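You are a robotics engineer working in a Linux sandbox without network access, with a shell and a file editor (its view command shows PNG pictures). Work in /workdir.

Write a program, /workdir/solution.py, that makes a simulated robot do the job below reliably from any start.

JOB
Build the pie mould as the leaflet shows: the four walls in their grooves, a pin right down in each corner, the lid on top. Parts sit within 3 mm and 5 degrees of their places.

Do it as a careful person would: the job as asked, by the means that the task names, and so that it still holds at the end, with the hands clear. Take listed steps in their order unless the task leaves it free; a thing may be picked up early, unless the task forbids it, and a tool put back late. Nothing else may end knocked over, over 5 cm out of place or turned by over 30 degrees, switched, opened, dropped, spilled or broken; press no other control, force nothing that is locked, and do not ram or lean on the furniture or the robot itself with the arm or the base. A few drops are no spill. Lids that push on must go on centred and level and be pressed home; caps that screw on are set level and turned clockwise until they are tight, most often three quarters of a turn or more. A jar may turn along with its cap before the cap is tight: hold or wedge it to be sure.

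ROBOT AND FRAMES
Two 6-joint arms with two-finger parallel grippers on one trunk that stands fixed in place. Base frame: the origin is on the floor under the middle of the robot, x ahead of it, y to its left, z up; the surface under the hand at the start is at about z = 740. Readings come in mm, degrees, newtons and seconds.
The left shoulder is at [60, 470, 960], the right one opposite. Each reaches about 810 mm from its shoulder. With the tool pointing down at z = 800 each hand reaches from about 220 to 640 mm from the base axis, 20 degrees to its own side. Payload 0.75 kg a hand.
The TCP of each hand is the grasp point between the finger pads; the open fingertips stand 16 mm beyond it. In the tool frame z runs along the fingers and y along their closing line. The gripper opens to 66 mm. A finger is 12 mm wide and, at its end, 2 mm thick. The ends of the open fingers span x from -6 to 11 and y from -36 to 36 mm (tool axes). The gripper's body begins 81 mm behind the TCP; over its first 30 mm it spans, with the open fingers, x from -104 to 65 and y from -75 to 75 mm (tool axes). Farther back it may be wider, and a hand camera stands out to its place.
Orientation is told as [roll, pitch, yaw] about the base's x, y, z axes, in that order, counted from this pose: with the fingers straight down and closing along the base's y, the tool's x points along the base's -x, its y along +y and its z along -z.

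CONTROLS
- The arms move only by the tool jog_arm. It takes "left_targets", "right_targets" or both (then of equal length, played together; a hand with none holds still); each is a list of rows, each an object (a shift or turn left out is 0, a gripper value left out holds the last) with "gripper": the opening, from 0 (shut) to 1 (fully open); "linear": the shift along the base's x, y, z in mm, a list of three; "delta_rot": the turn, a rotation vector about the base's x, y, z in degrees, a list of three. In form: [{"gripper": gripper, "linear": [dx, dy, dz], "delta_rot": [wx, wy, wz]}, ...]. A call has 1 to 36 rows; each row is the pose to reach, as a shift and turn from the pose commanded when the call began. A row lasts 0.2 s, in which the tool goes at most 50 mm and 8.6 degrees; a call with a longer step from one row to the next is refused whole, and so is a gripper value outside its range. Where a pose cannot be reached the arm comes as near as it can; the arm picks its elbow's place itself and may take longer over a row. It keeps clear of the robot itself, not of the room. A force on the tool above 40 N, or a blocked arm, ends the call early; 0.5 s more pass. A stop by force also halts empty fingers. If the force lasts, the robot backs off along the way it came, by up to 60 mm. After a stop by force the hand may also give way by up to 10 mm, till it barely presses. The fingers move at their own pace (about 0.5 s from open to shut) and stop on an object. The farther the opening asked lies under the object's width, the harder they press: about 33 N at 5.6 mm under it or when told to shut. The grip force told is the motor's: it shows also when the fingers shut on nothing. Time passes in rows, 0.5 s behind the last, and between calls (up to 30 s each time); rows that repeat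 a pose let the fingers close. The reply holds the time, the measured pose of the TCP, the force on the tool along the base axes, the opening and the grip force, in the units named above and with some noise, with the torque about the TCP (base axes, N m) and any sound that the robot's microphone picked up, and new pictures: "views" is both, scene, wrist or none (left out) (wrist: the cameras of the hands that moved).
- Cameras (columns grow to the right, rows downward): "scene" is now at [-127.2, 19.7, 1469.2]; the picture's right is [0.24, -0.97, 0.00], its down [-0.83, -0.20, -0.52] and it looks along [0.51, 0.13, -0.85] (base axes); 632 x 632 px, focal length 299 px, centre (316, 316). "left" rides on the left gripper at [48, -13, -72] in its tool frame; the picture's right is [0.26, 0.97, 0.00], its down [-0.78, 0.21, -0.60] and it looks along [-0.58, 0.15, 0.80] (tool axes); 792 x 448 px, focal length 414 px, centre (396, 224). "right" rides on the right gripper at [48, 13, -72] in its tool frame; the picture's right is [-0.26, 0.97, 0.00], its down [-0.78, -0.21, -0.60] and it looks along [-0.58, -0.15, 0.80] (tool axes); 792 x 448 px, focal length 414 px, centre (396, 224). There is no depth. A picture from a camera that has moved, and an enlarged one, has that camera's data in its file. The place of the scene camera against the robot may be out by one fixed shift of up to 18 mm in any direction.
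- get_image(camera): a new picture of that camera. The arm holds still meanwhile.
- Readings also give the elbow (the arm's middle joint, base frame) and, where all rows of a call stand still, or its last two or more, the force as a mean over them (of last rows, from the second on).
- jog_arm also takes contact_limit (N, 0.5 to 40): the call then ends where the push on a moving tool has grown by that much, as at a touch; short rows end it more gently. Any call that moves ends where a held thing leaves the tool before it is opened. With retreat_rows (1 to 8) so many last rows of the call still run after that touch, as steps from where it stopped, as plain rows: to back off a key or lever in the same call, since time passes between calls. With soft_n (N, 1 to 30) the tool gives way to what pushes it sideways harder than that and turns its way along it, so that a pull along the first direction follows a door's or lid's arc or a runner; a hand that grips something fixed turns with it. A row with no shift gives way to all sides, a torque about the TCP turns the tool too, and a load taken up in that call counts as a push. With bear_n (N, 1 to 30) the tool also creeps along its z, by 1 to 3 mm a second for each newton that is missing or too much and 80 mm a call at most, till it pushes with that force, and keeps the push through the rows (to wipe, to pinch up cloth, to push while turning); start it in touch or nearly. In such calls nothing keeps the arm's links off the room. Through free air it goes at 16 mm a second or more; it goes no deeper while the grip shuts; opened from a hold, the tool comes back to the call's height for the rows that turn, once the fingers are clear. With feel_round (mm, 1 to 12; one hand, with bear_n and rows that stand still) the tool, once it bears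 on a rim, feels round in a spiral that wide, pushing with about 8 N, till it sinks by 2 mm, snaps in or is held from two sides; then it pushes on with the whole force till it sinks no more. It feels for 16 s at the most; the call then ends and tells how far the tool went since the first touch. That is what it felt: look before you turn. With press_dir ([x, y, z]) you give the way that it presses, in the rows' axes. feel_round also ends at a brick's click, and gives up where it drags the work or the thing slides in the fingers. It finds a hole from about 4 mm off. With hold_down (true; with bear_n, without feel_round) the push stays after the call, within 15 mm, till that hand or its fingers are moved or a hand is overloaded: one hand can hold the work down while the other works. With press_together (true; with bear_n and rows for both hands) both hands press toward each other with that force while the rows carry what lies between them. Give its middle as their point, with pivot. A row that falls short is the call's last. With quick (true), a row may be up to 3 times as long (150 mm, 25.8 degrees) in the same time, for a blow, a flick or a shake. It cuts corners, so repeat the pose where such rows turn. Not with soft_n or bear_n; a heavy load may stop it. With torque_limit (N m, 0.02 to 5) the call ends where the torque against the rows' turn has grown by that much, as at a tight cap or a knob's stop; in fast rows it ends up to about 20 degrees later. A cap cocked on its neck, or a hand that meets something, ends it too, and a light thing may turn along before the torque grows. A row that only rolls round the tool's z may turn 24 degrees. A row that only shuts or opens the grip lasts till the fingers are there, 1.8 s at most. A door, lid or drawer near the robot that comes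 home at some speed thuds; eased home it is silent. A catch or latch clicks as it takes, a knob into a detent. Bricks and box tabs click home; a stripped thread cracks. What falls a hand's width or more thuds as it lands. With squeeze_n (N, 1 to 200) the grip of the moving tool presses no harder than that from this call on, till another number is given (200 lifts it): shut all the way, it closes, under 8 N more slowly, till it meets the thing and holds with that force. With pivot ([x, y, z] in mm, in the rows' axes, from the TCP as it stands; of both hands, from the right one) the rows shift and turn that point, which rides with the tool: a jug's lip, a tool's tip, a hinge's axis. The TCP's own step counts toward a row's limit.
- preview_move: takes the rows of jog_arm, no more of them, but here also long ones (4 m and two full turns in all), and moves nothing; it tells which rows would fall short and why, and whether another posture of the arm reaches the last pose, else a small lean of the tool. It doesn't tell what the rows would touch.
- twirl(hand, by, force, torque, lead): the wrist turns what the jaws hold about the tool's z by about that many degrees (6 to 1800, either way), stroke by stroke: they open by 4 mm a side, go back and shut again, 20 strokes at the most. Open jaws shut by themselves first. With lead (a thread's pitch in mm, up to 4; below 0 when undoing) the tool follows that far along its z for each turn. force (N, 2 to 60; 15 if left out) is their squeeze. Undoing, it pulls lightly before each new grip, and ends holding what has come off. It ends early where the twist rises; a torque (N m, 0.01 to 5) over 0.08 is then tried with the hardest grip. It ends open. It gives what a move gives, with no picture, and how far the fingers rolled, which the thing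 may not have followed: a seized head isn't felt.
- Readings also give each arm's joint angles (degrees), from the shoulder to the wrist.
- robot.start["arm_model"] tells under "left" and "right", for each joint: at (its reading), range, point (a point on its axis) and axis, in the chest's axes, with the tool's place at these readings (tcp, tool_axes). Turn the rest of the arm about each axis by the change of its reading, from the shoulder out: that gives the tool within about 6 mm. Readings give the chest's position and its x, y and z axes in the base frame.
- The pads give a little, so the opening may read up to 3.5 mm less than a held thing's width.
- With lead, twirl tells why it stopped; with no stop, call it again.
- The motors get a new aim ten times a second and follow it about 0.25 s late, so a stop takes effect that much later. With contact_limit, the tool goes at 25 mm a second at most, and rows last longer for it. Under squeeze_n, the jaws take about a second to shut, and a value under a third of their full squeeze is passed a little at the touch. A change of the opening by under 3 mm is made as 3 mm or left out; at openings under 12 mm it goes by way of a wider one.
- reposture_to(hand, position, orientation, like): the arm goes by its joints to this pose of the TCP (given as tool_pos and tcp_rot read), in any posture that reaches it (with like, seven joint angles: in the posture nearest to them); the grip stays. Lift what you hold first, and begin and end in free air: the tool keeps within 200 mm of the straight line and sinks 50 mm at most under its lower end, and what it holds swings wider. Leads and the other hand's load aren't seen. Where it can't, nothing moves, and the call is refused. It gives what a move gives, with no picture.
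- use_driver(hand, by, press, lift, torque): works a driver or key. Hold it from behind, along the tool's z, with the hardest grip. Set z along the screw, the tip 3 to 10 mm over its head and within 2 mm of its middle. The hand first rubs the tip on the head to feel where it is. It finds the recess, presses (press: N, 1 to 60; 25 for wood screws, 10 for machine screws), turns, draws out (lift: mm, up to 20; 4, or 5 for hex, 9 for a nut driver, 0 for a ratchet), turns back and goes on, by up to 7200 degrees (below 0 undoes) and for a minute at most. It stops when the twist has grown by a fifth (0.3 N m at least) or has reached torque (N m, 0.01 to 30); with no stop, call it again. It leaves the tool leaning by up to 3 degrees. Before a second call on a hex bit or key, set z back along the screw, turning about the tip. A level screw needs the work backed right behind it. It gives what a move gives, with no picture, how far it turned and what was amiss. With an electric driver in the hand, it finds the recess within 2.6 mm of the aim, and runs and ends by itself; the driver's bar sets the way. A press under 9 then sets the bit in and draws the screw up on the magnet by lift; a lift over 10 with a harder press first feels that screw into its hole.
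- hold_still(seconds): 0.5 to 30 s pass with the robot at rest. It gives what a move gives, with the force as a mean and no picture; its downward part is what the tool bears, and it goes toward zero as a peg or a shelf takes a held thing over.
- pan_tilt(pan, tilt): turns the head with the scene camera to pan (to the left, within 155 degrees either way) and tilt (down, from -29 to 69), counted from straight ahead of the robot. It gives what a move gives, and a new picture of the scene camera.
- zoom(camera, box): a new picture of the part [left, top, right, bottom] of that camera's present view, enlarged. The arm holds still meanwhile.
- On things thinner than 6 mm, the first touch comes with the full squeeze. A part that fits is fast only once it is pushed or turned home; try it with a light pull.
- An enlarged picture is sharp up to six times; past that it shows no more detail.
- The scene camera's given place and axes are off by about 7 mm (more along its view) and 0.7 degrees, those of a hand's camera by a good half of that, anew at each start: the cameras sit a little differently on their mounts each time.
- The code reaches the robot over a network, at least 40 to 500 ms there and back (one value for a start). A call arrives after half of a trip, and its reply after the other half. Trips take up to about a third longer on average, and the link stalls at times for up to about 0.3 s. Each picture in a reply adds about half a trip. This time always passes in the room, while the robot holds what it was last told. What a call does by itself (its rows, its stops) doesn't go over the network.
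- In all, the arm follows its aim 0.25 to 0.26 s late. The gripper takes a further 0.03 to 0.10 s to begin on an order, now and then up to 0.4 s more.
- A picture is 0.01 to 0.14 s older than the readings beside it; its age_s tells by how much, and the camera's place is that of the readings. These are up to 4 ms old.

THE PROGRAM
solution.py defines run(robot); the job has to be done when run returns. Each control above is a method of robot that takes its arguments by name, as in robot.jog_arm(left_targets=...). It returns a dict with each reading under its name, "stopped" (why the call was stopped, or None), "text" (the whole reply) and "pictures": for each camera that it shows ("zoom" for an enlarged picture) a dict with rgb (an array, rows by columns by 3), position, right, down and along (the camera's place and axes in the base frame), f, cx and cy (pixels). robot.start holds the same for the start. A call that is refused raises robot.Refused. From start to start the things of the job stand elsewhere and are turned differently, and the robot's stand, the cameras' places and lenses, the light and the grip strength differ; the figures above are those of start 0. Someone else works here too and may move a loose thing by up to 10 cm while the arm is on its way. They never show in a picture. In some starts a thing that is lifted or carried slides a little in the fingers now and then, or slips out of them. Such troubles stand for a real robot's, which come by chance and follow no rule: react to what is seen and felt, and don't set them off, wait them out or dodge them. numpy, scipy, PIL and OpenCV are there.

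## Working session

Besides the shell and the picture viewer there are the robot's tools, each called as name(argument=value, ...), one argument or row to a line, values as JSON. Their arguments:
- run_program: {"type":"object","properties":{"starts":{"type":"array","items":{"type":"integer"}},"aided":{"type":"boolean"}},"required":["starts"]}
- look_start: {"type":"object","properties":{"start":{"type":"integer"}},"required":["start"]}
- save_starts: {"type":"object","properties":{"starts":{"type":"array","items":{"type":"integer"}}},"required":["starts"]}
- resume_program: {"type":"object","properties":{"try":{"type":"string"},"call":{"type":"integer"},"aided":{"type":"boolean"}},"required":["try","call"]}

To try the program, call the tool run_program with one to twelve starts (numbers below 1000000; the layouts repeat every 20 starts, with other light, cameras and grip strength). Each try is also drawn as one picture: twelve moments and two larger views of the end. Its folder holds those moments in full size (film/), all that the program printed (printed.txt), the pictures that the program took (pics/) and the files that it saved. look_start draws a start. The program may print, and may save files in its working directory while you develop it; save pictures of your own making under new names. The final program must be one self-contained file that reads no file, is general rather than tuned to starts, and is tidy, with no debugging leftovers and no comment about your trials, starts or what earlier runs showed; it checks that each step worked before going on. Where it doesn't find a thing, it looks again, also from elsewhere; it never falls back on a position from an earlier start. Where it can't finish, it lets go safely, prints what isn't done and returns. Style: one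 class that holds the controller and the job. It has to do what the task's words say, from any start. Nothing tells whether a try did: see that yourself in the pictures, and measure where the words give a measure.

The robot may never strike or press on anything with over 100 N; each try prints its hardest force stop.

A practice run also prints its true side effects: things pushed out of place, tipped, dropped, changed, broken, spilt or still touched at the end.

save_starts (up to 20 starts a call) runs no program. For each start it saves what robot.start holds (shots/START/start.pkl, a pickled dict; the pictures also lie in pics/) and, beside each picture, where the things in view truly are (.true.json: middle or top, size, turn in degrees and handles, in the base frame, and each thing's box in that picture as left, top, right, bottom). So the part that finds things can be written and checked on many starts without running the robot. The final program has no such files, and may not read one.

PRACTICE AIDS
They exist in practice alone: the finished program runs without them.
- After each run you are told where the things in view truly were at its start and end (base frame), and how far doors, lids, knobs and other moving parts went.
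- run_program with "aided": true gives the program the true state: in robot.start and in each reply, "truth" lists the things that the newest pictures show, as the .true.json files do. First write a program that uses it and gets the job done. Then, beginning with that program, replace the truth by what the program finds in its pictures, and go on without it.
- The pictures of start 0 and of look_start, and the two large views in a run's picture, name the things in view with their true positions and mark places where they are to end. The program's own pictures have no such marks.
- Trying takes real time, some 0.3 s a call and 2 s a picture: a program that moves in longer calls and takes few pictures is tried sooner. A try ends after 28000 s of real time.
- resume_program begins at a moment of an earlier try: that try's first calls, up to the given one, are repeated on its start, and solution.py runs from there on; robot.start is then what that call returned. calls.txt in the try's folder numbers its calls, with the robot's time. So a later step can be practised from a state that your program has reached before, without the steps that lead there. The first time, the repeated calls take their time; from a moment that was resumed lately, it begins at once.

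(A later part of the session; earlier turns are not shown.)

run_program(
  starts=[120,121,122,123,124,125,126,127,128,129,130,131],
)

```text
start 120: the program ran to its end; ended at 755 s after 378 calls; force stops 0; side effects: none; picture: runs/021_start120/film.png
truly, at the start (base frame, mm): long mould wall middle [245.0, 365.0, 788.0], turned -90.0 degrees; short mould wall middle [365.0, 425.0, 788.0], turned -90.0 degrees; long mould wall middle [305.0, 365.0, 788.0], turned -90.0 degrees; short mould wall middle [365.0, 303.0, 788.0], turned -90.0 degrees; corner pin middle [244.0, -40.0, 792.0], turned -90.0 degrees; corner pin middle [244.0, -85.0, 792.0], turned -90.0 degrees; corner pin middle [244.0, -131.0, 792.0], turned -90.0 degrees; corner pin middle [244.0, -175.0, 792.0], turned -90.0 degrees; wooden mould lid middle [340.0, -105.0, 773.0], turned -90.0 degrees; mould board middle [380.0, 130.0, 761.0], turned -90.0 degrees; mould base middle [410.0, 130.0, 759.0], turned -90.0 degrees; leaflet middle [692.0, 49.0, 873.0], turned -90.0 degrees
truly, at the end (base frame, mm): long mould wall middle [370.0, 130.0, 792.0], turned 90.0 degrees; short mould wall middle [410.0, 220.0, 792.0], turned 180.0 degrees; long mould wall middle [450.0, 130.0, 792.0], turned 90.0 degrees; short mould wall middle [409.0, 40.0, 792.0], turned 180.0 degrees; corner pin middle [449.0, 220.0, 804.0], turned 84.0 degrees; corner pin middle [369.0, 220.0, 804.0], turned 165.0 degrees; corner pin middle [450.0, 40.0, 804.0], turned -106.0 degrees; corner pin middle [370.0, 41.0, 804.0], turned 180.0 degrees; wooden mould lid middle [410.0, 129.0, 842.0], turned -90.0 degrees; mould base middle [410.0, 130.0, 759.0], turned -90.0 degrees; mould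 board middle [380.0, 130.0, 761.0], turned -90.0 degrees; leaflet middle [692.0, 49.0, 873.0], turned -90.0 degrees
[176] STOPPED stopped in row 5 (left hand): the held thing left the tool; the commanded pose is now the measured one
Setback: the left arm fell short: stopped in row 5 (left hand): the held thing left the tool; the commanded pose is now the measured one.
The mould is built.
cpu 92.409178301

start 121: the program ran to its end; ended at 906 s after 437 calls; force stops 0; side effects: none; picture: runs/021_start121/film.png
truly, at the start (base frame, mm): long mould wall middle [295.0, 215.0, 788.0], turned -90.0 degrees; short mould wall middle [415.0, 275.0, 788.0], turned -90.0 degrees; long mould wall middle [355.0, 215.0, 788.0], turned -90.0 degrees; short mould wall middle [415.0, 153.0, 788.0], turned -90.0 degrees; corner pin middle [294.0, -190.0, 792.0], turned -90.0 degrees; corner pin middle [294.0, -235.0, 792.0], turned -90.0 degrees; corner pin middle [294.0, -281.0, 792.0], turned -90.0 degrees; corner pin middle [294.0, -325.0, 792.0], turned -90.0 degrees; wooden mould lid middle [390.0, -255.0, 773.0], turned -90.0 degrees; mould board middle [430.0, -20.0, 761.0], turned -90.0 degrees; mould base middle [460.0, -20.0, 759.0], turned -90.0 degrees
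truly, at the end (base frame, mm): long mould wall middle [420.0, -20.0, 792.0], turned 90.0 degrees; short mould wall middle [461.0, 70.0, 792.0], turned 0.0 degrees; long mould wall middle [500.0, -20.0, 792.0], turned -90.0 degrees; short mould wall middle [460.0, -110.0, 792.0], turned -180.0 degrees; corner pin middle [500.0, 69.0, 804.0], turned -89.0 degrees; corner pin middle [420.0, 70.0, 804.0], turned 14.0 degrees; corner pin middle [500.0, -110.0, 804.0], turned 2.0 degrees; corner pin middle [420.0, -110.0, 804.0], turned -150.0 degrees; wooden mould lid middle [459.0, -20.0, 842.0], turned -90.0 degrees; mould base middle [460.0, -20.0, 759.0], turned -90.0 degrees; mould board middle [430.0, -20.0, 761.0], turned -90.0 degrees; leaflet middle [779.0, -22.0, 873.0], turned -80.0 degrees
Setback: the near right pin is in its place after all.
The mould is built.
cpu 110.904527576

start 122: the program ran to its end; ended at 885 s after 422 calls; force stops 0; side effects: none; picture: runs/021_start122/film.png
truly, at the start (base frame, mm): long mould wall middle [395.0, 265.0, 788.0], turned -90.0 degrees; short mould wall middle [515.0, 325.0, 788.0], turned -90.0 degrees; long mould wall middle [455.0, 265.0, 788.0], turned -90.0 degrees; short mould wall middle [515.0, 203.0, 788.0], turned -90.0 degrees; corner pin middle [394.0, -140.0, 792.0], turned -90.0 degrees; corner pin middle [394.0, -185.0, 792.0], turned -90.0 degrees; corner pin middle [394.0, -231.0, 792.0], turned -90.0 degrees; corner pin middle [394.0, -275.0, 792.0], turned -90.0 degrees; wooden mould lid middle [490.0, -205.0, 773.0], turned -90.0 degrees; mould board middle [530.0, 30.0, 761.0], turned -90.0 degrees; mould base middle [560.0, 30.0, 759.0], turned -90.0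 degrees
truly, at the end (base frame, mm): long mould wall middle [520.0, 30.0, 792.0], turned -90.0 degrees; short mould wall middle [561.0, 120.0, 792.0], turned 0.0 degrees; long mould wall middle [600.0, 30.0, 792.0], turned -90.0 degrees; short mould wall middle [561.0, -60.0, 792.0], turned -180.0 degrees; corner pin middle [601.0, 120.0, 804.0], turned -104.0 degrees; corner pin middle [521.0, 120.0, 804.0], turned 1.0 degrees; corner pin middle [601.0, -60.0, 804.0], turned 60.0 degrees; corner pin middle [521.0, -60.0, 804.0], turned -179.0 degrees; wooden mould lid middle [559.0, 29.0, 842.0], turned -90.0 degrees; mould base middle [560.0, 30.0, 759.0], turned -90.0 degrees; mould board middle [530.0, 30.0, 761.0], turned -90.0 degrees; leaflet middle [847.0, -23.0, 873.0], turned -91.0 degrees
[139] STOPPED stopped in row 4 (left hand): the held thing left the tool; the commanded pose is now the measured one
Setback: the left arm fell short: stopped in row 4 (left hand): the held thing left the tool; the commanded pose is now the measured one.
Setback: the lid or the base is not where it was.
The mould is built.
cpu 118.980468861

start 123: the program ran to its end; ended at 964 s after 423 calls; force stops 0; side effects: none; picture: runs/021_start123/film.png
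truly, at the start (base frame, mm): long mould wall middle [395.0, 365.0, 788.0], turned -90.0 degrees; short mould wall middle [515.0, 425.0, 788.0], turned -90.0 degrees; long mould wall middle [455.0, 365.0, 788.0], turned -90.0 degrees; short mould wall middle [515.0, 303.0, 788.0], turned -90.0 degrees; corner pin middle [394.0, -40.0, 792.0], turned -90.0 degrees; corner pin middle [394.0, -85.0, 792.0], turned -90.0 degrees; corner pin middle [394.0, -131.0, 792.0], turned -90.0 degrees; corner pin middle [394.0, -175.0, 792.0], turned -90.0 degrees; wooden mould lid middle [490.0, -105.0, 773.0], turned -90.0 degrees; mould board middle [530.0, 130.0, 761.0], turned -90.0 degrees; mould base middle [560.0, 130.0, 759.0], turned -90.0 degrees
truly, at the end (base frame, mm): long mould wall middle [519.0, 129.0, 792.0], turned 90.0 degrees; short mould wall middle [560.0, 220.0, 792.0], turned -180.0 degrees; long mould wall middle [600.0, 129.0, 792.0], turned 90.0 degrees; short mould wall middle [560.0, 40.0, 792.0], turned 0.0 degrees; corner pin middle [599.0, 220.0, 804.0], turned -58.0 degrees; corner pin middle [520.0, 219.0, 804.0], turned -59.0 degrees; corner pin middle [600.0, 40.0, 804.0], turned -73.0 degrees; corner pin middle [520.0, 39.0, 804.0], turned -130.0 degrees; wooden mould lid middle [558.0, 129.0, 842.0], turned -91.0 degrees; mould board middle [529.0, 130.0, 761.0], turned -90.0 degrees; mould base middle [559.0, 130.0, 759.0], turned -90.0 degrees; leaflet middle [854.0, 152.0, 873.0], turned -99.0 degrees
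[108] STOPPED stopped in row 4 (left hand): the held thing left the tool; the commanded pose is now the measured one
Setback: the left arm fell short: stopped in row 4 (left hand): the held thing left the tool; the commanded pose is now the measured one.
[247] STOPPED stopped in row 5 (right hand): the held thing left the tool; the commanded pose is now the measured one
Setback: the right arm fell short: stopped in row 5 (right hand): the held thing left the tool; the commanded pose is now the measured one.
[266] STOPPED stopped in row 6 (right hand): the held thing left the tool; the commanded pose is now the measured one
Setback: the right arm fell short: stopped in row 6 (right hand): the held thing left the tool; the commanded pose is now the measured one.
The mould is built.
cpu 108.001659407

start 124: the program ran to its end; ended at 782 s after 354 calls; force stops 0; side effects: none; picture: runs/021_start124/film.png
truly, at the start (base frame, mm): long mould wall middle [295.0, 265.0, 788.0], turned -90.0 degrees; short mould wall middle [415.0, 325.0, 788.0], turned -90.0 degrees; long mould wall middle [355.0, 265.0, 788.0], turned -90.0 degrees; short mould wall middle [415.0, 203.0, 788.0], turned -90.0 degrees; corner pin middle [294.0, -140.0, 792.0], turned -90.0 degrees; corner pin middle [294.0, -185.0, 792.0], turned -90.0 degrees; corner pin middle [294.0, -230.0, 792.0], turned -90.0 degrees; corner pin middle [294.0, -275.0, 792.0], turned -90.0 degrees; wooden mould lid middle [390.0, -205.0, 773.0], turned -90.0 degrees; mould board middle [430.0, 30.0, 761.0], turned -90.0 degrees; mould base middle [460.0, 30.0, 759.0], turned -90.0 degrees
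truly, at the end (base frame, mm): long mould wall middle [420.0, 30.0, 792.0], turned 90.0 degrees; short mould wall middle [461.0, 120.0, 792.0], turned -180.0 degrees; long mould wall middle [500.0, 30.0, 792.0], turned -90.0 degrees; short mould wall middle [460.0, -60.0, 792.0], turned 0.0 degrees; corner pin middle [501.0, 120.0, 804.0], turned -89.0 degrees; corner pin middle [421.0, 120.0, 804.0], turned -150.0 degrees; corner pin middle [501.0, -60.0, 804.0], turned -150.0 degrees; corner pin middle [421.0, -61.0, 804.0], turned 121.0 degrees; wooden mould lid middle [460.0, 30.0, 842.0], turned 90.0 degrees; mould base middle [460.0, 30.0, 759.0], turned -90.0 degrees; mould board middle [430.0, 30.0, 761.0], turned -90.0 degrees; leaflet middle [745.0, 73.0, 873.0], turned -95.0 degrees
The mould is built.
cpu 79.125476957

start 125: the program ran to its end; ended at 677 s after 350 calls; force stops 0; side effects: none; picture: runs/021_start125/film.png
truly, at the start (base frame, mm): long mould wall middle [295.0, 265.0, 788.0], turned -90.0 degrees; short mould wall middle [415.0, 325.0, 788.0], turned -90.0 degrees; long mould wall middle [355.0, 265.0, 788.0], turned -90.0 degrees; short mould wall middle [415.0, 203.0, 788.0], turned -90.0 degrees; corner pin middle [294.0, -140.0, 792.0], turned -90.0 degrees; corner pin middle [294.0, -185.0, 792.0], turned -90.0 degrees; corner pin middle [294.0, -230.0, 792.0], turned -90.0 degrees; corner pin middle [294.0, -275.0, 792.0], turned -90.0 degrees; wooden mould lid middle [390.0, -205.0, 773.0], turned -90.0 degrees; mould board middle [430.0, 30.0, 761.0], turned -90.0 degrees; mould base middle [460.0, 30.0, 759.0], turned -90.0 degrees
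truly, at the end (base frame, mm): long mould wall middle [420.0, 30.0, 792.0], turned 90.0 degrees; short mould wall middle [461.0, 120.0, 792.0], turned 0.0 degrees; long mould wall middle [500.0, 29.0, 792.0], turned -90.0 degrees; short mould wall middle [460.0, -60.0, 792.0], turned 0.0 degrees; corner pin middle [501.0, 120.0, 804.0], turned -90.0 degrees; corner pin middle [421.0, 120.0, 804.0], turned -112.0 degrees; corner pin middle [500.0, -60.0, 804.0], turned 150.0 degrees; corner pin middle [421.0, -60.0, 804.0], turned 120.0 degrees; wooden mould lid middle [461.0, 30.0, 842.0], turned 90.0 degrees; mould base middle [460.0, 30.0, 759.0], turned -90.0 degrees; mould board middle [430.0, 30.0, 761.0], turned -90.0 degrees; leaflet middle [754.0, -15.0, 873.0], turned -96.0 degrees
The mould is built.
cpu 74.714270996

start 126: the program ran to its end; ended at 701 s after 361 calls; force stops 0; side effects: none; picture: runs/021_start126/film.png
truly, at the start (base frame, mm): long mould wall middle [345.0, 365.0, 788.0], turned -90.0 degrees; short mould wall middle [465.0, 425.0, 788.0], turned -90.0 degrees; long mould wall middle [405.0, 365.0, 788.0], turned -90.0 degrees; short mould wall middle [465.0, 303.0, 788.0], turned -90.0 degrees; corner pin middle [344.0, -40.0, 792.0], turned -90.0 degrees; corner pin middle [344.0, -85.0, 792.0], turned -90.0 degrees; corner pin middle [344.0, -131.0, 792.0], turned -90.0 degrees; corner pin middle [344.0, -175.0, 792.0], turned -90.0 degrees; wooden mould lid middle [440.0, -105.0, 773.0], turned -90.0 degrees; mould base middle [510.0, 130.0, 759.0], turned -90.0 degrees; mould board middle [480.0, 130.0, 761.0], turned -90.0 degrees; leaflet middle [808.0, 126.0, 873.0], turned -99.0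 degrees
truly, at the end (base frame, mm): long mould wall middle [470.0, 130.0, 792.0], turned -90.0 degrees; short mould wall middle [509.0, 219.0, 792.0], turned -180.0 degrees; long mould wall middle [550.0, 129.0, 792.0], turned 90.0 degrees; short mould wall middle [510.0, 40.0, 792.0], turned 0.0 degrees; corner pin middle [549.0, 220.0, 804.0], turned 32.0 degrees; corner pin middle [469.0, 219.0, 804.0], turned -75.0 degrees; corner pin middle [551.0, 40.0, 804.0], turned -90.0 degrees; corner pin middle [470.0, 40.0, 804.0], turned -147.0 degrees; wooden mould lid middle [510.0, 130.0, 842.0], turned -90.0 degrees; mould base middle [510.0, 130.0, 759.0], turned -90.0 degrees; mould board middle [480.0, 130.0, 761.0], turned -90.0 degrees; leaflet middle [808.0, 126.0, 873.0], turned -99.0 degrees
The mould is built.
cpu 80.095843824

start 127: the program ran to its end; ended at 723 s after 361 calls; force stops 0; side effects: none; picture: runs/021_start127/film.png
truly, at the start (base frame, mm): long mould wall middle [295.0, 365.0, 788.0], turned -90.0 degrees; short mould wall middle [415.0, 425.0, 788.0], turned -90.0 degrees; long mould wall middle [355.0, 365.0, 788.0], turned -90.0 degrees; short mould wall middle [415.0, 303.0, 788.0], turned -90.0 degrees; corner pin middle [294.0, -40.0, 792.0], turned -90.0 degrees; corner pin middle [294.0, -85.0, 792.0], turned -90.0 degrees; corner pin middle [294.0, -131.0, 792.0], turned -90.0 degrees; corner pin middle [294.0, -175.0, 792.0], turned -90.0 degrees; wooden mould lid middle [390.0, -105.0, 773.0], turned -90.0 degrees; mould board middle [430.0, 130.0, 761.0], turned -90.0 degrees; mould base middle [460.0, 130.0, 759.0], turned -90.0 degrees
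truly, at the end (base frame, mm): long mould wall middle [420.0, 129.0, 792.0], turned -90.0 degrees; short mould wall middle [460.0, 220.0, 792.0], turned -180.0 degrees; long mould wall middle [500.0, 129.0, 792.0], turned 90.0 degrees; short mould wall middle [460.0, 39.0, 792.0], turned 0.0 degrees; corner pin middle [500.0, 220.0, 804.0], turned -60.0 degrees; corner pin middle [420.0, 219.0, 804.0], turned 150.0 degrees; corner pin middle [500.0, 39.0, 804.0], turned -73.0 degrees; corner pin middle [421.0, 39.0, 804.0], turned 179.0 degrees; wooden mould lid middle [460.0, 130.0, 842.0], turned -90.0 degrees; mould base middle [460.0, 130.0, 759.0], turned -90.0 degrees; mould board middle [430.0, 130.0, 761.0], turned -90.0 degrees; leaflet middle [738.0, 29.0, 873.0], turned -85.0 degrees
The mould is built.
cpu 80.040486312

start 128: the program ran to its end; ended at 728 s after 357 calls; force stops 0; side effects: none; picture: runs/021_start128/film.png
truly, at the start (base frame, mm): long mould wall middle [245.0, 315.0, 788.0], turned -90.0 degrees; short mould wall middle [365.0, 375.0, 788.0], turned -90.0 degrees; long mould wall middle [305.0, 315.0, 788.0], turned -90.0 degrees; short mould wall middle [365.0, 253.0, 788.0], turned -90.0 degrees; corner pin middle [244.0, -90.0, 792.0], turned -90.0 degrees; corner pin middle [244.0, -135.0, 792.0], turned -90.0 degrees; corner pin middle [244.0, -180.0, 792.0], turned -90.0 degrees; corner pin middle [244.0, -225.0, 792.0], turned -90.0 degrees; wooden mould lid middle [340.0, -155.0, 773.0], turned -90.0 degrees; mould base middle [410.0, 80.0, 759.0], turned -90.0 degrees; mould board middle [380.0, 80.0, 761.0], turned -90.0 degrees; leaflet middle [696.0, 109.0, 873.0], turned -83.0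 degrees
truly, at the end (base frame, mm): long mould wall middle [370.0, 80.0, 792.0], turned 90.0 degrees; short mould wall middle [411.0, 170.0, 792.0], turned 1.0 degrees; long mould wall middle [450.0, 80.0, 792.0], turned -90.0 degrees; short mould wall middle [411.0, -10.0, 792.0], turned 0.0 degrees; corner pin middle [450.0, 170.0, 804.0], turned -76.0 degrees; corner pin middle [371.0, 169.0, 804.0], turned -47.0 degrees; corner pin middle [451.0, -10.0, 804.0], turned -151.0 degrees; corner pin middle [371.0, -10.0, 804.0], turned -165.0 degrees; wooden mould lid middle [411.0, 80.0, 842.0], turned -90.0 degrees; mould base middle [410.0, 80.0, 759.0], turned -90.0 degrees; mould board middle [380.0, 80.0, 761.0], turned -90.0 degrees; leaflet middle [696.0, 109.0, 873.0], turned -83.0 degrees
The mould is built.
cpu 83.996129615

start 129: the program ran to its end; ended at 824 s after 411 calls; force stops 0; side effects: none; picture: runs/021_start129/film.png
truly, at the start (base frame, mm): long mould wall middle [445.0, 265.0, 788.0], turned -90.0 degrees; short mould wall middle [565.0, 325.0, 788.0], turned -90.0 degrees; long mould wall middle [505.0, 265.0, 788.0], turned -90.0 degrees; short mould wall middle [565.0, 203.0, 788.0], turned -90.0 degrees; corner pin middle [444.0, -140.0, 792.0], turned -90.0 degrees; corner pin middle [444.0, -186.0, 792.0], turned -90.0 degrees; corner pin middle [444.0, -231.0, 792.0], turned -90.0 degrees; corner pin middle [444.0, -275.0, 792.0], turned -90.0 degrees; wooden mould lid middle [540.0, -205.0, 773.0], turned -90.0 degrees; mould board middle [580.0, 30.0, 761.0], turned -90.0 degrees; mould base middle [610.0, 30.0, 759.0], turned -90.0 degrees
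truly, at the end (base frame, mm): long mould wall middle [570.0, 30.0, 792.0], turned -90.0 degrees; short mould wall middle [610.0, 120.0, 792.0], turned 0.0 degrees; long mould wall middle [650.0, 30.0, 792.0], turned -90.0 degrees; short mould wall middle [611.0, -60.0, 792.0], turned -180.0 degrees; corner pin middle [650.0, 120.0, 804.0], turned -104.0 degrees; corner pin middle [570.0, 119.0, 804.0], turned -102.0 degrees; corner pin middle [651.0, -60.0, 804.0], turned 180.0 degrees; corner pin middle [571.0, -60.0, 804.0], turned -179.0 degrees; wooden mould lid middle [609.0, 30.0, 842.0], turned -90.0 degrees; mould board middle [580.0, 30.0, 761.0], turned -90.0 degrees; mould base middle [610.0, 30.0, 759.0], turned -90.0 degrees; leaflet middle [912.0, -26.0, 873.0], turned -78.0 degrees
The mould is built.
cpu 96.842845597

start 130: the program ran to its end; ended at 751 s after 375 calls; force stops 0; side effects: none; picture: runs/021_start130/film.png
truly, at the start (base frame, mm): long mould wall middle [345.0, 165.0, 788.0], turned -90.0 degrees; short mould wall middle [465.0, 225.0, 788.0], turned -90.0 degrees; long mould wall middle [405.0, 165.0, 788.0], turned -90.0 degrees; short mould wall middle [465.0, 103.0, 788.0], turned -90.0 degrees; corner pin middle [344.0, -240.0, 792.0], turned -90.0 degrees; corner pin middle [344.0, -285.0, 792.0], turned -90.0 degrees; corner pin middle [344.0, -331.0, 792.0], turned -90.0 degrees; corner pin middle [344.0, -375.0, 792.0], turned -90.0 degrees; wooden mould lid middle [440.0, -305.0, 773.0], turned -90.0 degrees; mould board middle [480.0, -70.0, 761.0], turned -90.0 degrees; mould base middle [510.0, -70.0, 759.0], turned -90.0 degrees
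truly, at the end (base frame, mm): long mould wall middle [470.0, -70.0, 792.0], turned -90.0 degrees; short mould wall middle [511.0, 20.0, 792.0], turned 0.0 degrees; long mould wall middle [550.0, -71.0, 792.0], turned -90.0 degrees; short mould wall middle [511.0, -160.0, 792.0], turned 179.0 degrees; corner pin middle [550.0, 19.0, 804.0], turned 119.0 degrees; corner pin middle [471.0, 20.0, 804.0], turned 0.0 degrees; corner pin middle [550.0, -160.0, 804.0], turned 105.0 degrees; corner pin middle [470.0, -160.0, 804.0], turned -150.0 degrees; wooden mould lid middle [510.0, -71.0, 842.0], turned -90.0 degrees; mould base middle [510.0, -70.0, 759.0], turned -90.0 degrees; mould board middle [480.0, -70.0, 761.0], turned -90.0 degrees; leaflet middle [791.0, -152.0, 873.0], turned -84.0 degrees
The mould is built.
cpu 86.048706189

start 131: the program ran to its end; ended at 817 s after 390 calls; force stops 0; side effects: none; picture: runs/021_start131/film.png
truly, at the start (base frame, mm): long mould wall middle [345.0, 265.0, 788.0], turned -90.0 degrees; short mould wall middle [465.0, 325.0, 788.0], turned -90.0 degrees; long mould wall middle [405.0, 265.0, 788.0], turned -90.0 degrees; short mould wall middle [465.0, 203.0, 788.0], turned -90.0 degrees; corner pin middle [344.0, -140.0, 792.0], turned -90.0 degrees; corner pin middle [344.0, -185.0, 792.0], turned -90.0 degrees; corner pin middle [344.0, -231.0, 792.0], turned -90.0 degrees; corner pin middle [344.0, -275.0, 792.0], turned -90.0 degrees; wooden mould lid middle [440.0, -205.0, 773.0], turned -90.0 degrees; mould board middle [480.0, 30.0, 761.0], turned -90.0 degrees; mould base middle [510.0, 30.0, 759.0], turned -90.0 degrees
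truly, at the end (base frame, mm): long mould wall middle [470.0, 30.0, 792.0], turned 90.0 degrees; short mould wall middle [510.0, 120.0, 792.0], turned 179.0 degrees; long mould wall middle [550.0, 29.0, 792.0], turned -90.0 degrees; short mould wall middle [511.0, -60.0, 792.0], turned 180.0 degrees; corner pin middle [550.0, 120.0, 804.0], turned -121.0 degrees; corner pin middle [470.0, 121.0, 804.0], turned 16.0 degrees; corner pin middle [550.0, -60.0, 804.0], turned -166.0 degrees; corner pin middle [470.0, -60.0, 804.0], turned 61.0 degrees; wooden mould lid middle [511.0, 30.0, 842.0], turned 90.0 degrees; mould base middle [510.0, 30.0, 759.0], turned -90.0 degrees; mould board middle [480.0, 30.0, 761.0], turned -90.0 degrees; leaflet middle [812.0, 23.0, 873.0], turned -96.0 degrees
The mould is built.
cpu 87.082231387
```

```bash
cd /workdir/dev; cat tv.py; python3 tv.py 021_start123 "raised" 7 3 | cut -c1-210 | head -90
```

```text
"""tv.py RUN_startS pattern before after : compact trace around matches"""
import sys,re,glob
r,pat,b,a=sys.argv[1],sys.argv[2],int(sys.argv[3]),int(sys.argv[4])
L=[l.rstrip() for l in open(glob.glob(f'/workdir/runs/{r}')[0]+'/trace.txt') if not re.search(r'kit \d+ OK| grip |locate |watch |fetch raised| plan ',l)]
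def c(l):
    l=re.sub(r'others.*s at','at',l); l=re.sub(r"\['.*'\]",lambda m:''.join(x[0] for x in re.findall(r"'(\w+)'",m.group(0))),l); l=re.sub(r' sd \[.*?\]','',l)
    if len(sys.argv)<6: l=re.sub(r' dq .*','',l)
    return re.sub(r' +',' ',l).replace('[ ','[').replace('drive ','').replace('(True,)','T').replace('(False,)','F')[:170]
last=-1
for i,l in enumerate(L):
    if re.search(pat,l):
        print('--')
        for j in range(max(i-b,last+1),min(len(L),i+a+1)): print(c(L[j])); last=j
--
[104 257s] left rows 7 T at [-44.9 295.6 88.6] miss [-0.1 0.4 2.2]
[105 261s] left rows 9 T at [-44.7 295.9 62.3] miss [0. 0.7 0.9]
[106 262s] gap 2.2
[107 266s] left rows 8 F at [-45.1 296. 91.5] miss [-0.3 0.2 -0.9]
[107 266s] back_off left
[107 266s] insert left short wall
[107 266s] gap 66.0
[109 269s] insert raised RuntimeError('the left arm fell short: stopped in row 4 (left hand): the held thing left the tool; the commanded pose is now the measured one')
[109 269s] work_on raised RuntimeError('the left arm fell short: stopped in row 4 (left hand): the held thing left the tool; the commanded pose is now the measured one')
[109 269s] recover left short wall
[111 271s] back_off right
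--
[111 271s] back_off left
--
[243 574s] right rows 8 F at [-165.1 -305.5 103.9] miss [0.3 0.5 -0.3]
[243 574s] back_off right
[244 577s] right rows 8 F at [-165.3 -305.2 127.5] miss [-0.2 0.3 -1.4]
[244 577s] insert near right pin
[244 577s] gap 65.8
[244 577s] mouth near right pin
[246 577s] fit#133 sl right short wall 1 OK q 1.40 n 389 m 309 chi 1 at [0.7 -90.1 3.7] turn [0.3 0.3 -0. ]
[248 582s] insert raised RuntimeError('the right arm fell short: stopped in row 5 (right hand): the held thing left the tool; the commanded pose is now the measured one')
[248 582s] work_on raised RuntimeError('the right arm fell short: stopped in row 5 (right hand): the held thing left the tool; the commanded pose is now the measured one'
[248 582s] recover near right pin
[250 584s] back_off left
--
[250 584s] back_off right
--
[257 599s] gap 66.0
[258 611s] right rows 13 () at [-170.4 -309. 119.6] miss [-1.7 -1.3 0.6]
[261 611s] fit#140 srl near right pin 1 OK q 1.64 n 151 m 155 chi 2 at [-164.5 -304.6 0.1] turn [-2.8 -1.8]
[262 615s] gap 33.0
[263 618s] right rows 7 T at [-169.3 -308.2 99.8] miss [-0.9 -0.3 0.8]
[264 621s] right rows 8 T at [-167.3 -307.1 73.9] miss [0.7 -0.2 -0. ]
[265 623s] gap 11.8
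[267 626s] pick raised RuntimeError('the right arm fell short: stopped in row 6 (right hand): the held thing left the tool; the commanded pose is now the measured one')
[267 626s] work_on raised RuntimeError('the right arm fell short: stopped in row 6 (right hand): the held thing left the tool; the commanded pose is now the measured one'
[267 626s] recover near right pin
[269 628s] back_off left
--
[269 628s] back_off right
```

View /workdir/runs/021_start123/film.png

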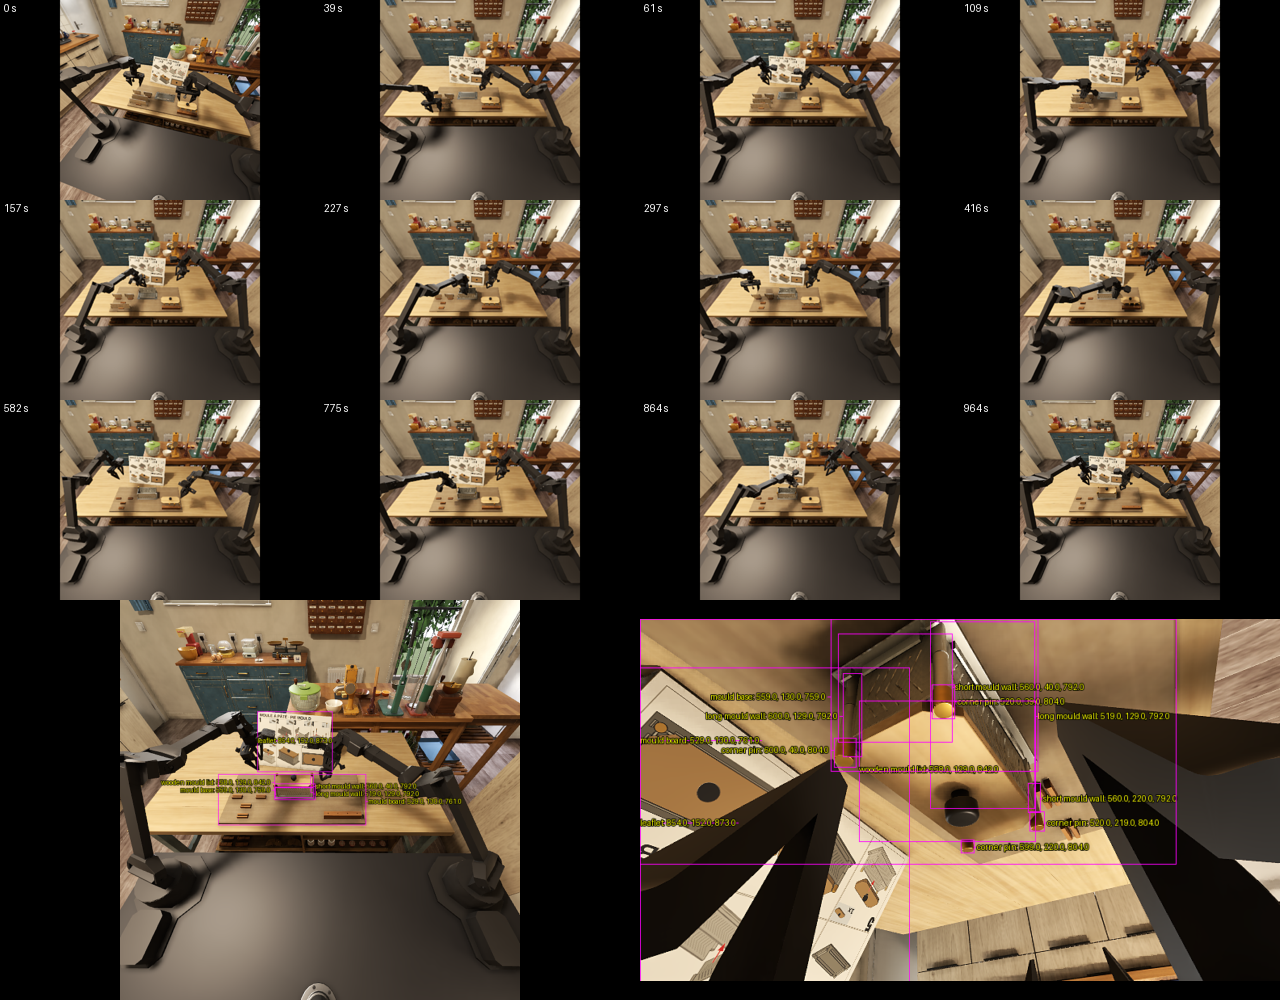

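```bash
cd /workdir/dev; python3 tv.py 021_start120 "work_on raised" 6 9 | cut -c1-170; python3 tv.py 021_start121 "work_on raised" 26 3 | cut -c1-170;  python3 tv.py 021_start122 "work_on raised" 8 12 | cut -c1-170
```

```text
--
[171 346s] fit#97 srl far left pin 1 OK q 1.52 n 110 m 101 chi 1 at [-165.1 -170.2 -0.3] turn [-1.3 -0.2]
[172 349s] gap 32.7
[173 352s] left rows 7 T at [-167.1 -168.3 96.7] miss [0.2 2. -1.9]
[174 354s] left rows 8 T at [-166.7 -171.8 75.6] miss [0. -1.2 1.9]
[175 356s] gap 11.4
[177 359s] pick raised RuntimeError('the left arm fell short: stopped in row 5 (left hand): the held thing left the tool; the commanded pose is now the measured one')
[177 359s] work_on raised RuntimeError('the left arm fell short: stopped in row 5 (left hand): the held thing left the tool; the commanded pose is now the measured one')
[177 359s] recover far left pin
[179 360s] back_off right
[179 360s] back_off left
[180 363s] left rows 8 F at [-168.5 -168.1 125.6] miss [-0.7 0.6 -0. ]
[181 366s] left rows 8 F at [-167.9 -167.8 148.3] miss [0.6 0.3 -2.2]
[181 366s] work_on far left pin
[181 366s] search far left pin
[182 373s] left rows 29 () at [-26.4 133.5 209.1] miss [0.8 -1.2 2.7]
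[183 375s] gap 65.8
--
[298 622s] review
[298 622s] fit#170 srl near right pin 1 OK q 1.52 n 185 m 170 chi 2 at [-39. -92. 100.2] turn [-0.4 0.4]
[299 626s] right rows 6 T at [-39.2 -91. 158. ] miss [-0.1 -0. 0.9]
[302 626s] review
[302 626s] fit#174 srl near right pin 1 OK q 1.56 n 182 m 174 chi 0 at [-38.4 -89.5 84.5] turn [-0.2 -0.2]
[303 632s] right rows 9 F at [-39.8 -91.7 144. ] miss [-0.7 -0.8 0.7]
[304 634s] right rows 4 F at [-38.8 -90.6 137.2] miss [0.3 0.3 -0.1]
[305 638s] right rows 13 F at [-38.7 -90.9 103.8] miss [0.4 0. 0.5]
[306 641s] right rows 9 F at [-38.9 -90.4 84.3] miss [0.2 0.5 2. ]
[308 644s] gap 23.8
[308 644s] withdraw right
[309 647s] right rows 9 T at [-37.5 -89.3 118.1] miss [0.6 0.2 -1.4]
[312 647s] review
[312 647s] fit#178 srl near right pin 1 OK q 1.71 n 110 m 120 chi 2 at [-39.3 -90.6 11.6] turn [0.2 -1.8]
[315 647s] review
[315 647s] fit#182 srl right short wall 1 OK q 1.49 n 272 m 242 chi 1 at [0.4 -90. 4.1] turn [0.4 -3.8 179.9]
[315 647s] work_on near right pin
[315 647s] fetch near right pin
[315 647s] gap 66.0
[315 647s] pick right near right pin
[315 647s] reach right near right pin
[316 654s] gap 65.5
[317 660s] right rows 20 () at [-38.8 -92.9 128.9] miss [1.2 -0.3 -0.9]
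[320 660s] fit#186 srl near right pin 1 OK q 1.64 n 111 m 115 chi 0 at [-39.6 -90.5 11.7] turn [0.2 -1.7]
[320 660s] reach raised RuntimeError('the near right pin is in its place after all')
[320 660s] pick raised RuntimeError('the near right pin is in its place after all')
[320 660s] work_on raised RuntimeError('the near right pin is in its place after all')
[320 660s] recover near right pin
[322 663s] back_off left
[322 663s] back_off right
--
[131 284s] gap 23.2
[132 286s] left rows 7 T at [-44.6 187. 89.1] miss [-0. -0.1 -1.1]
[133 289s] left rows 8 T at [-45. 186.3 66.8] miss [-0.3 -0.8 1.6]
[134 291s] gap 2.0
[135 294s] left rows 8 F at [-47.1 187.2 95.4] miss [-2. 0.9 -1.5]
[135 294s] back_off left
[138 294s] review
[138 294s] fit#82 srl right short wall 1 OK q 1.46 n 448 m 385 chi 2 at [-47.5 174.6 29. ] turn [0. 0.6 -90.2]
[140 298s] work_on raised RuntimeError('the left arm fell short: stopped in row 4 (left hand): the held thing left the tool; the commanded pose is now the measured one')
[140 298s] recover right short wall
[142 300s] back_off right
[142 300s] back_off left
[143 303s] left rows 8 F at [-37.2 185.3 177. ] miss [0.3 0.5 -0.1]
[144 306s] left rows 8 F at [-39.2 186.2 201.8] miss [-2. 0.9 -0.2]
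[144 306s] work_on right short wall
[144 306s] search right short wall
[145 309s] right rows 9 () at [-27.9 -160. 182.3] miss [-1. -0.3 1.7]
[145 309s] gap 66.0
[146 313s] left rows 12 () at [-27.4 200.9 208.8] miss [1.3 -0.3 3.1]
[147 315s] gap 65.5
[149 315s] scan right short wall 110
--
[372 769s] fit#210 srl lid 1 BAD q 0.18 n 780 m -346 chi 23 at [-70.3 -235. -0.1] turn [-0.1 0.2 -0. ]
[372 769s] fit#211 srl lid 1 BAD q 0.51 n 818 m -93 chi 21 at [-70.3 -235. -0.1] turn [-0.1 0.2 -0. ]
[373 775s] right rows 6 () at [-80.6 -281.6 114. ] miss [2. 1. 1.3]
[376 775s] review
[376 775s] fit#215 srl lid 1 BAD q 0.15 n 766 m -359 chi 20 at [-70.3 -235. -0.1] turn [-0.1 0.2 -0. ]
[376 775s] fit#216 srl lid 1 BAD q 0.52 n 886 m -84 chi 20 at [-70.3 -235. -0.1] turn [-0.1 0.2 -0. ]
[376 775s] reach raised RuntimeError('the lid or the base is not where it was')
[376 775s] pick raised RuntimeError('the lid or the base is not where it was')
[376 775s] work_on raised RuntimeError('the lid or the base is not where it was')
[376 775s] recover lid
[378 779s] back_off left
[378 779s] back_off right
[378 779s] work_on lid
[378 779s] search lid
[378 779s] gap 65.2
[380 792s] right rows 51 () at [-74.4 -263.4 209.1] miss [0.6 0.9 2.9]
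[380 792s] gap 65.8
[382 792s] scan lid 110
[382 792s] fit#219 sr lid 1 OK q 1.81 n 463 m 559 chi 1 at [-1.2 -248.5 -1.2] turn [0.2 -0. 0.9]
[382 792s] review
[382 792s] work_on lid
```

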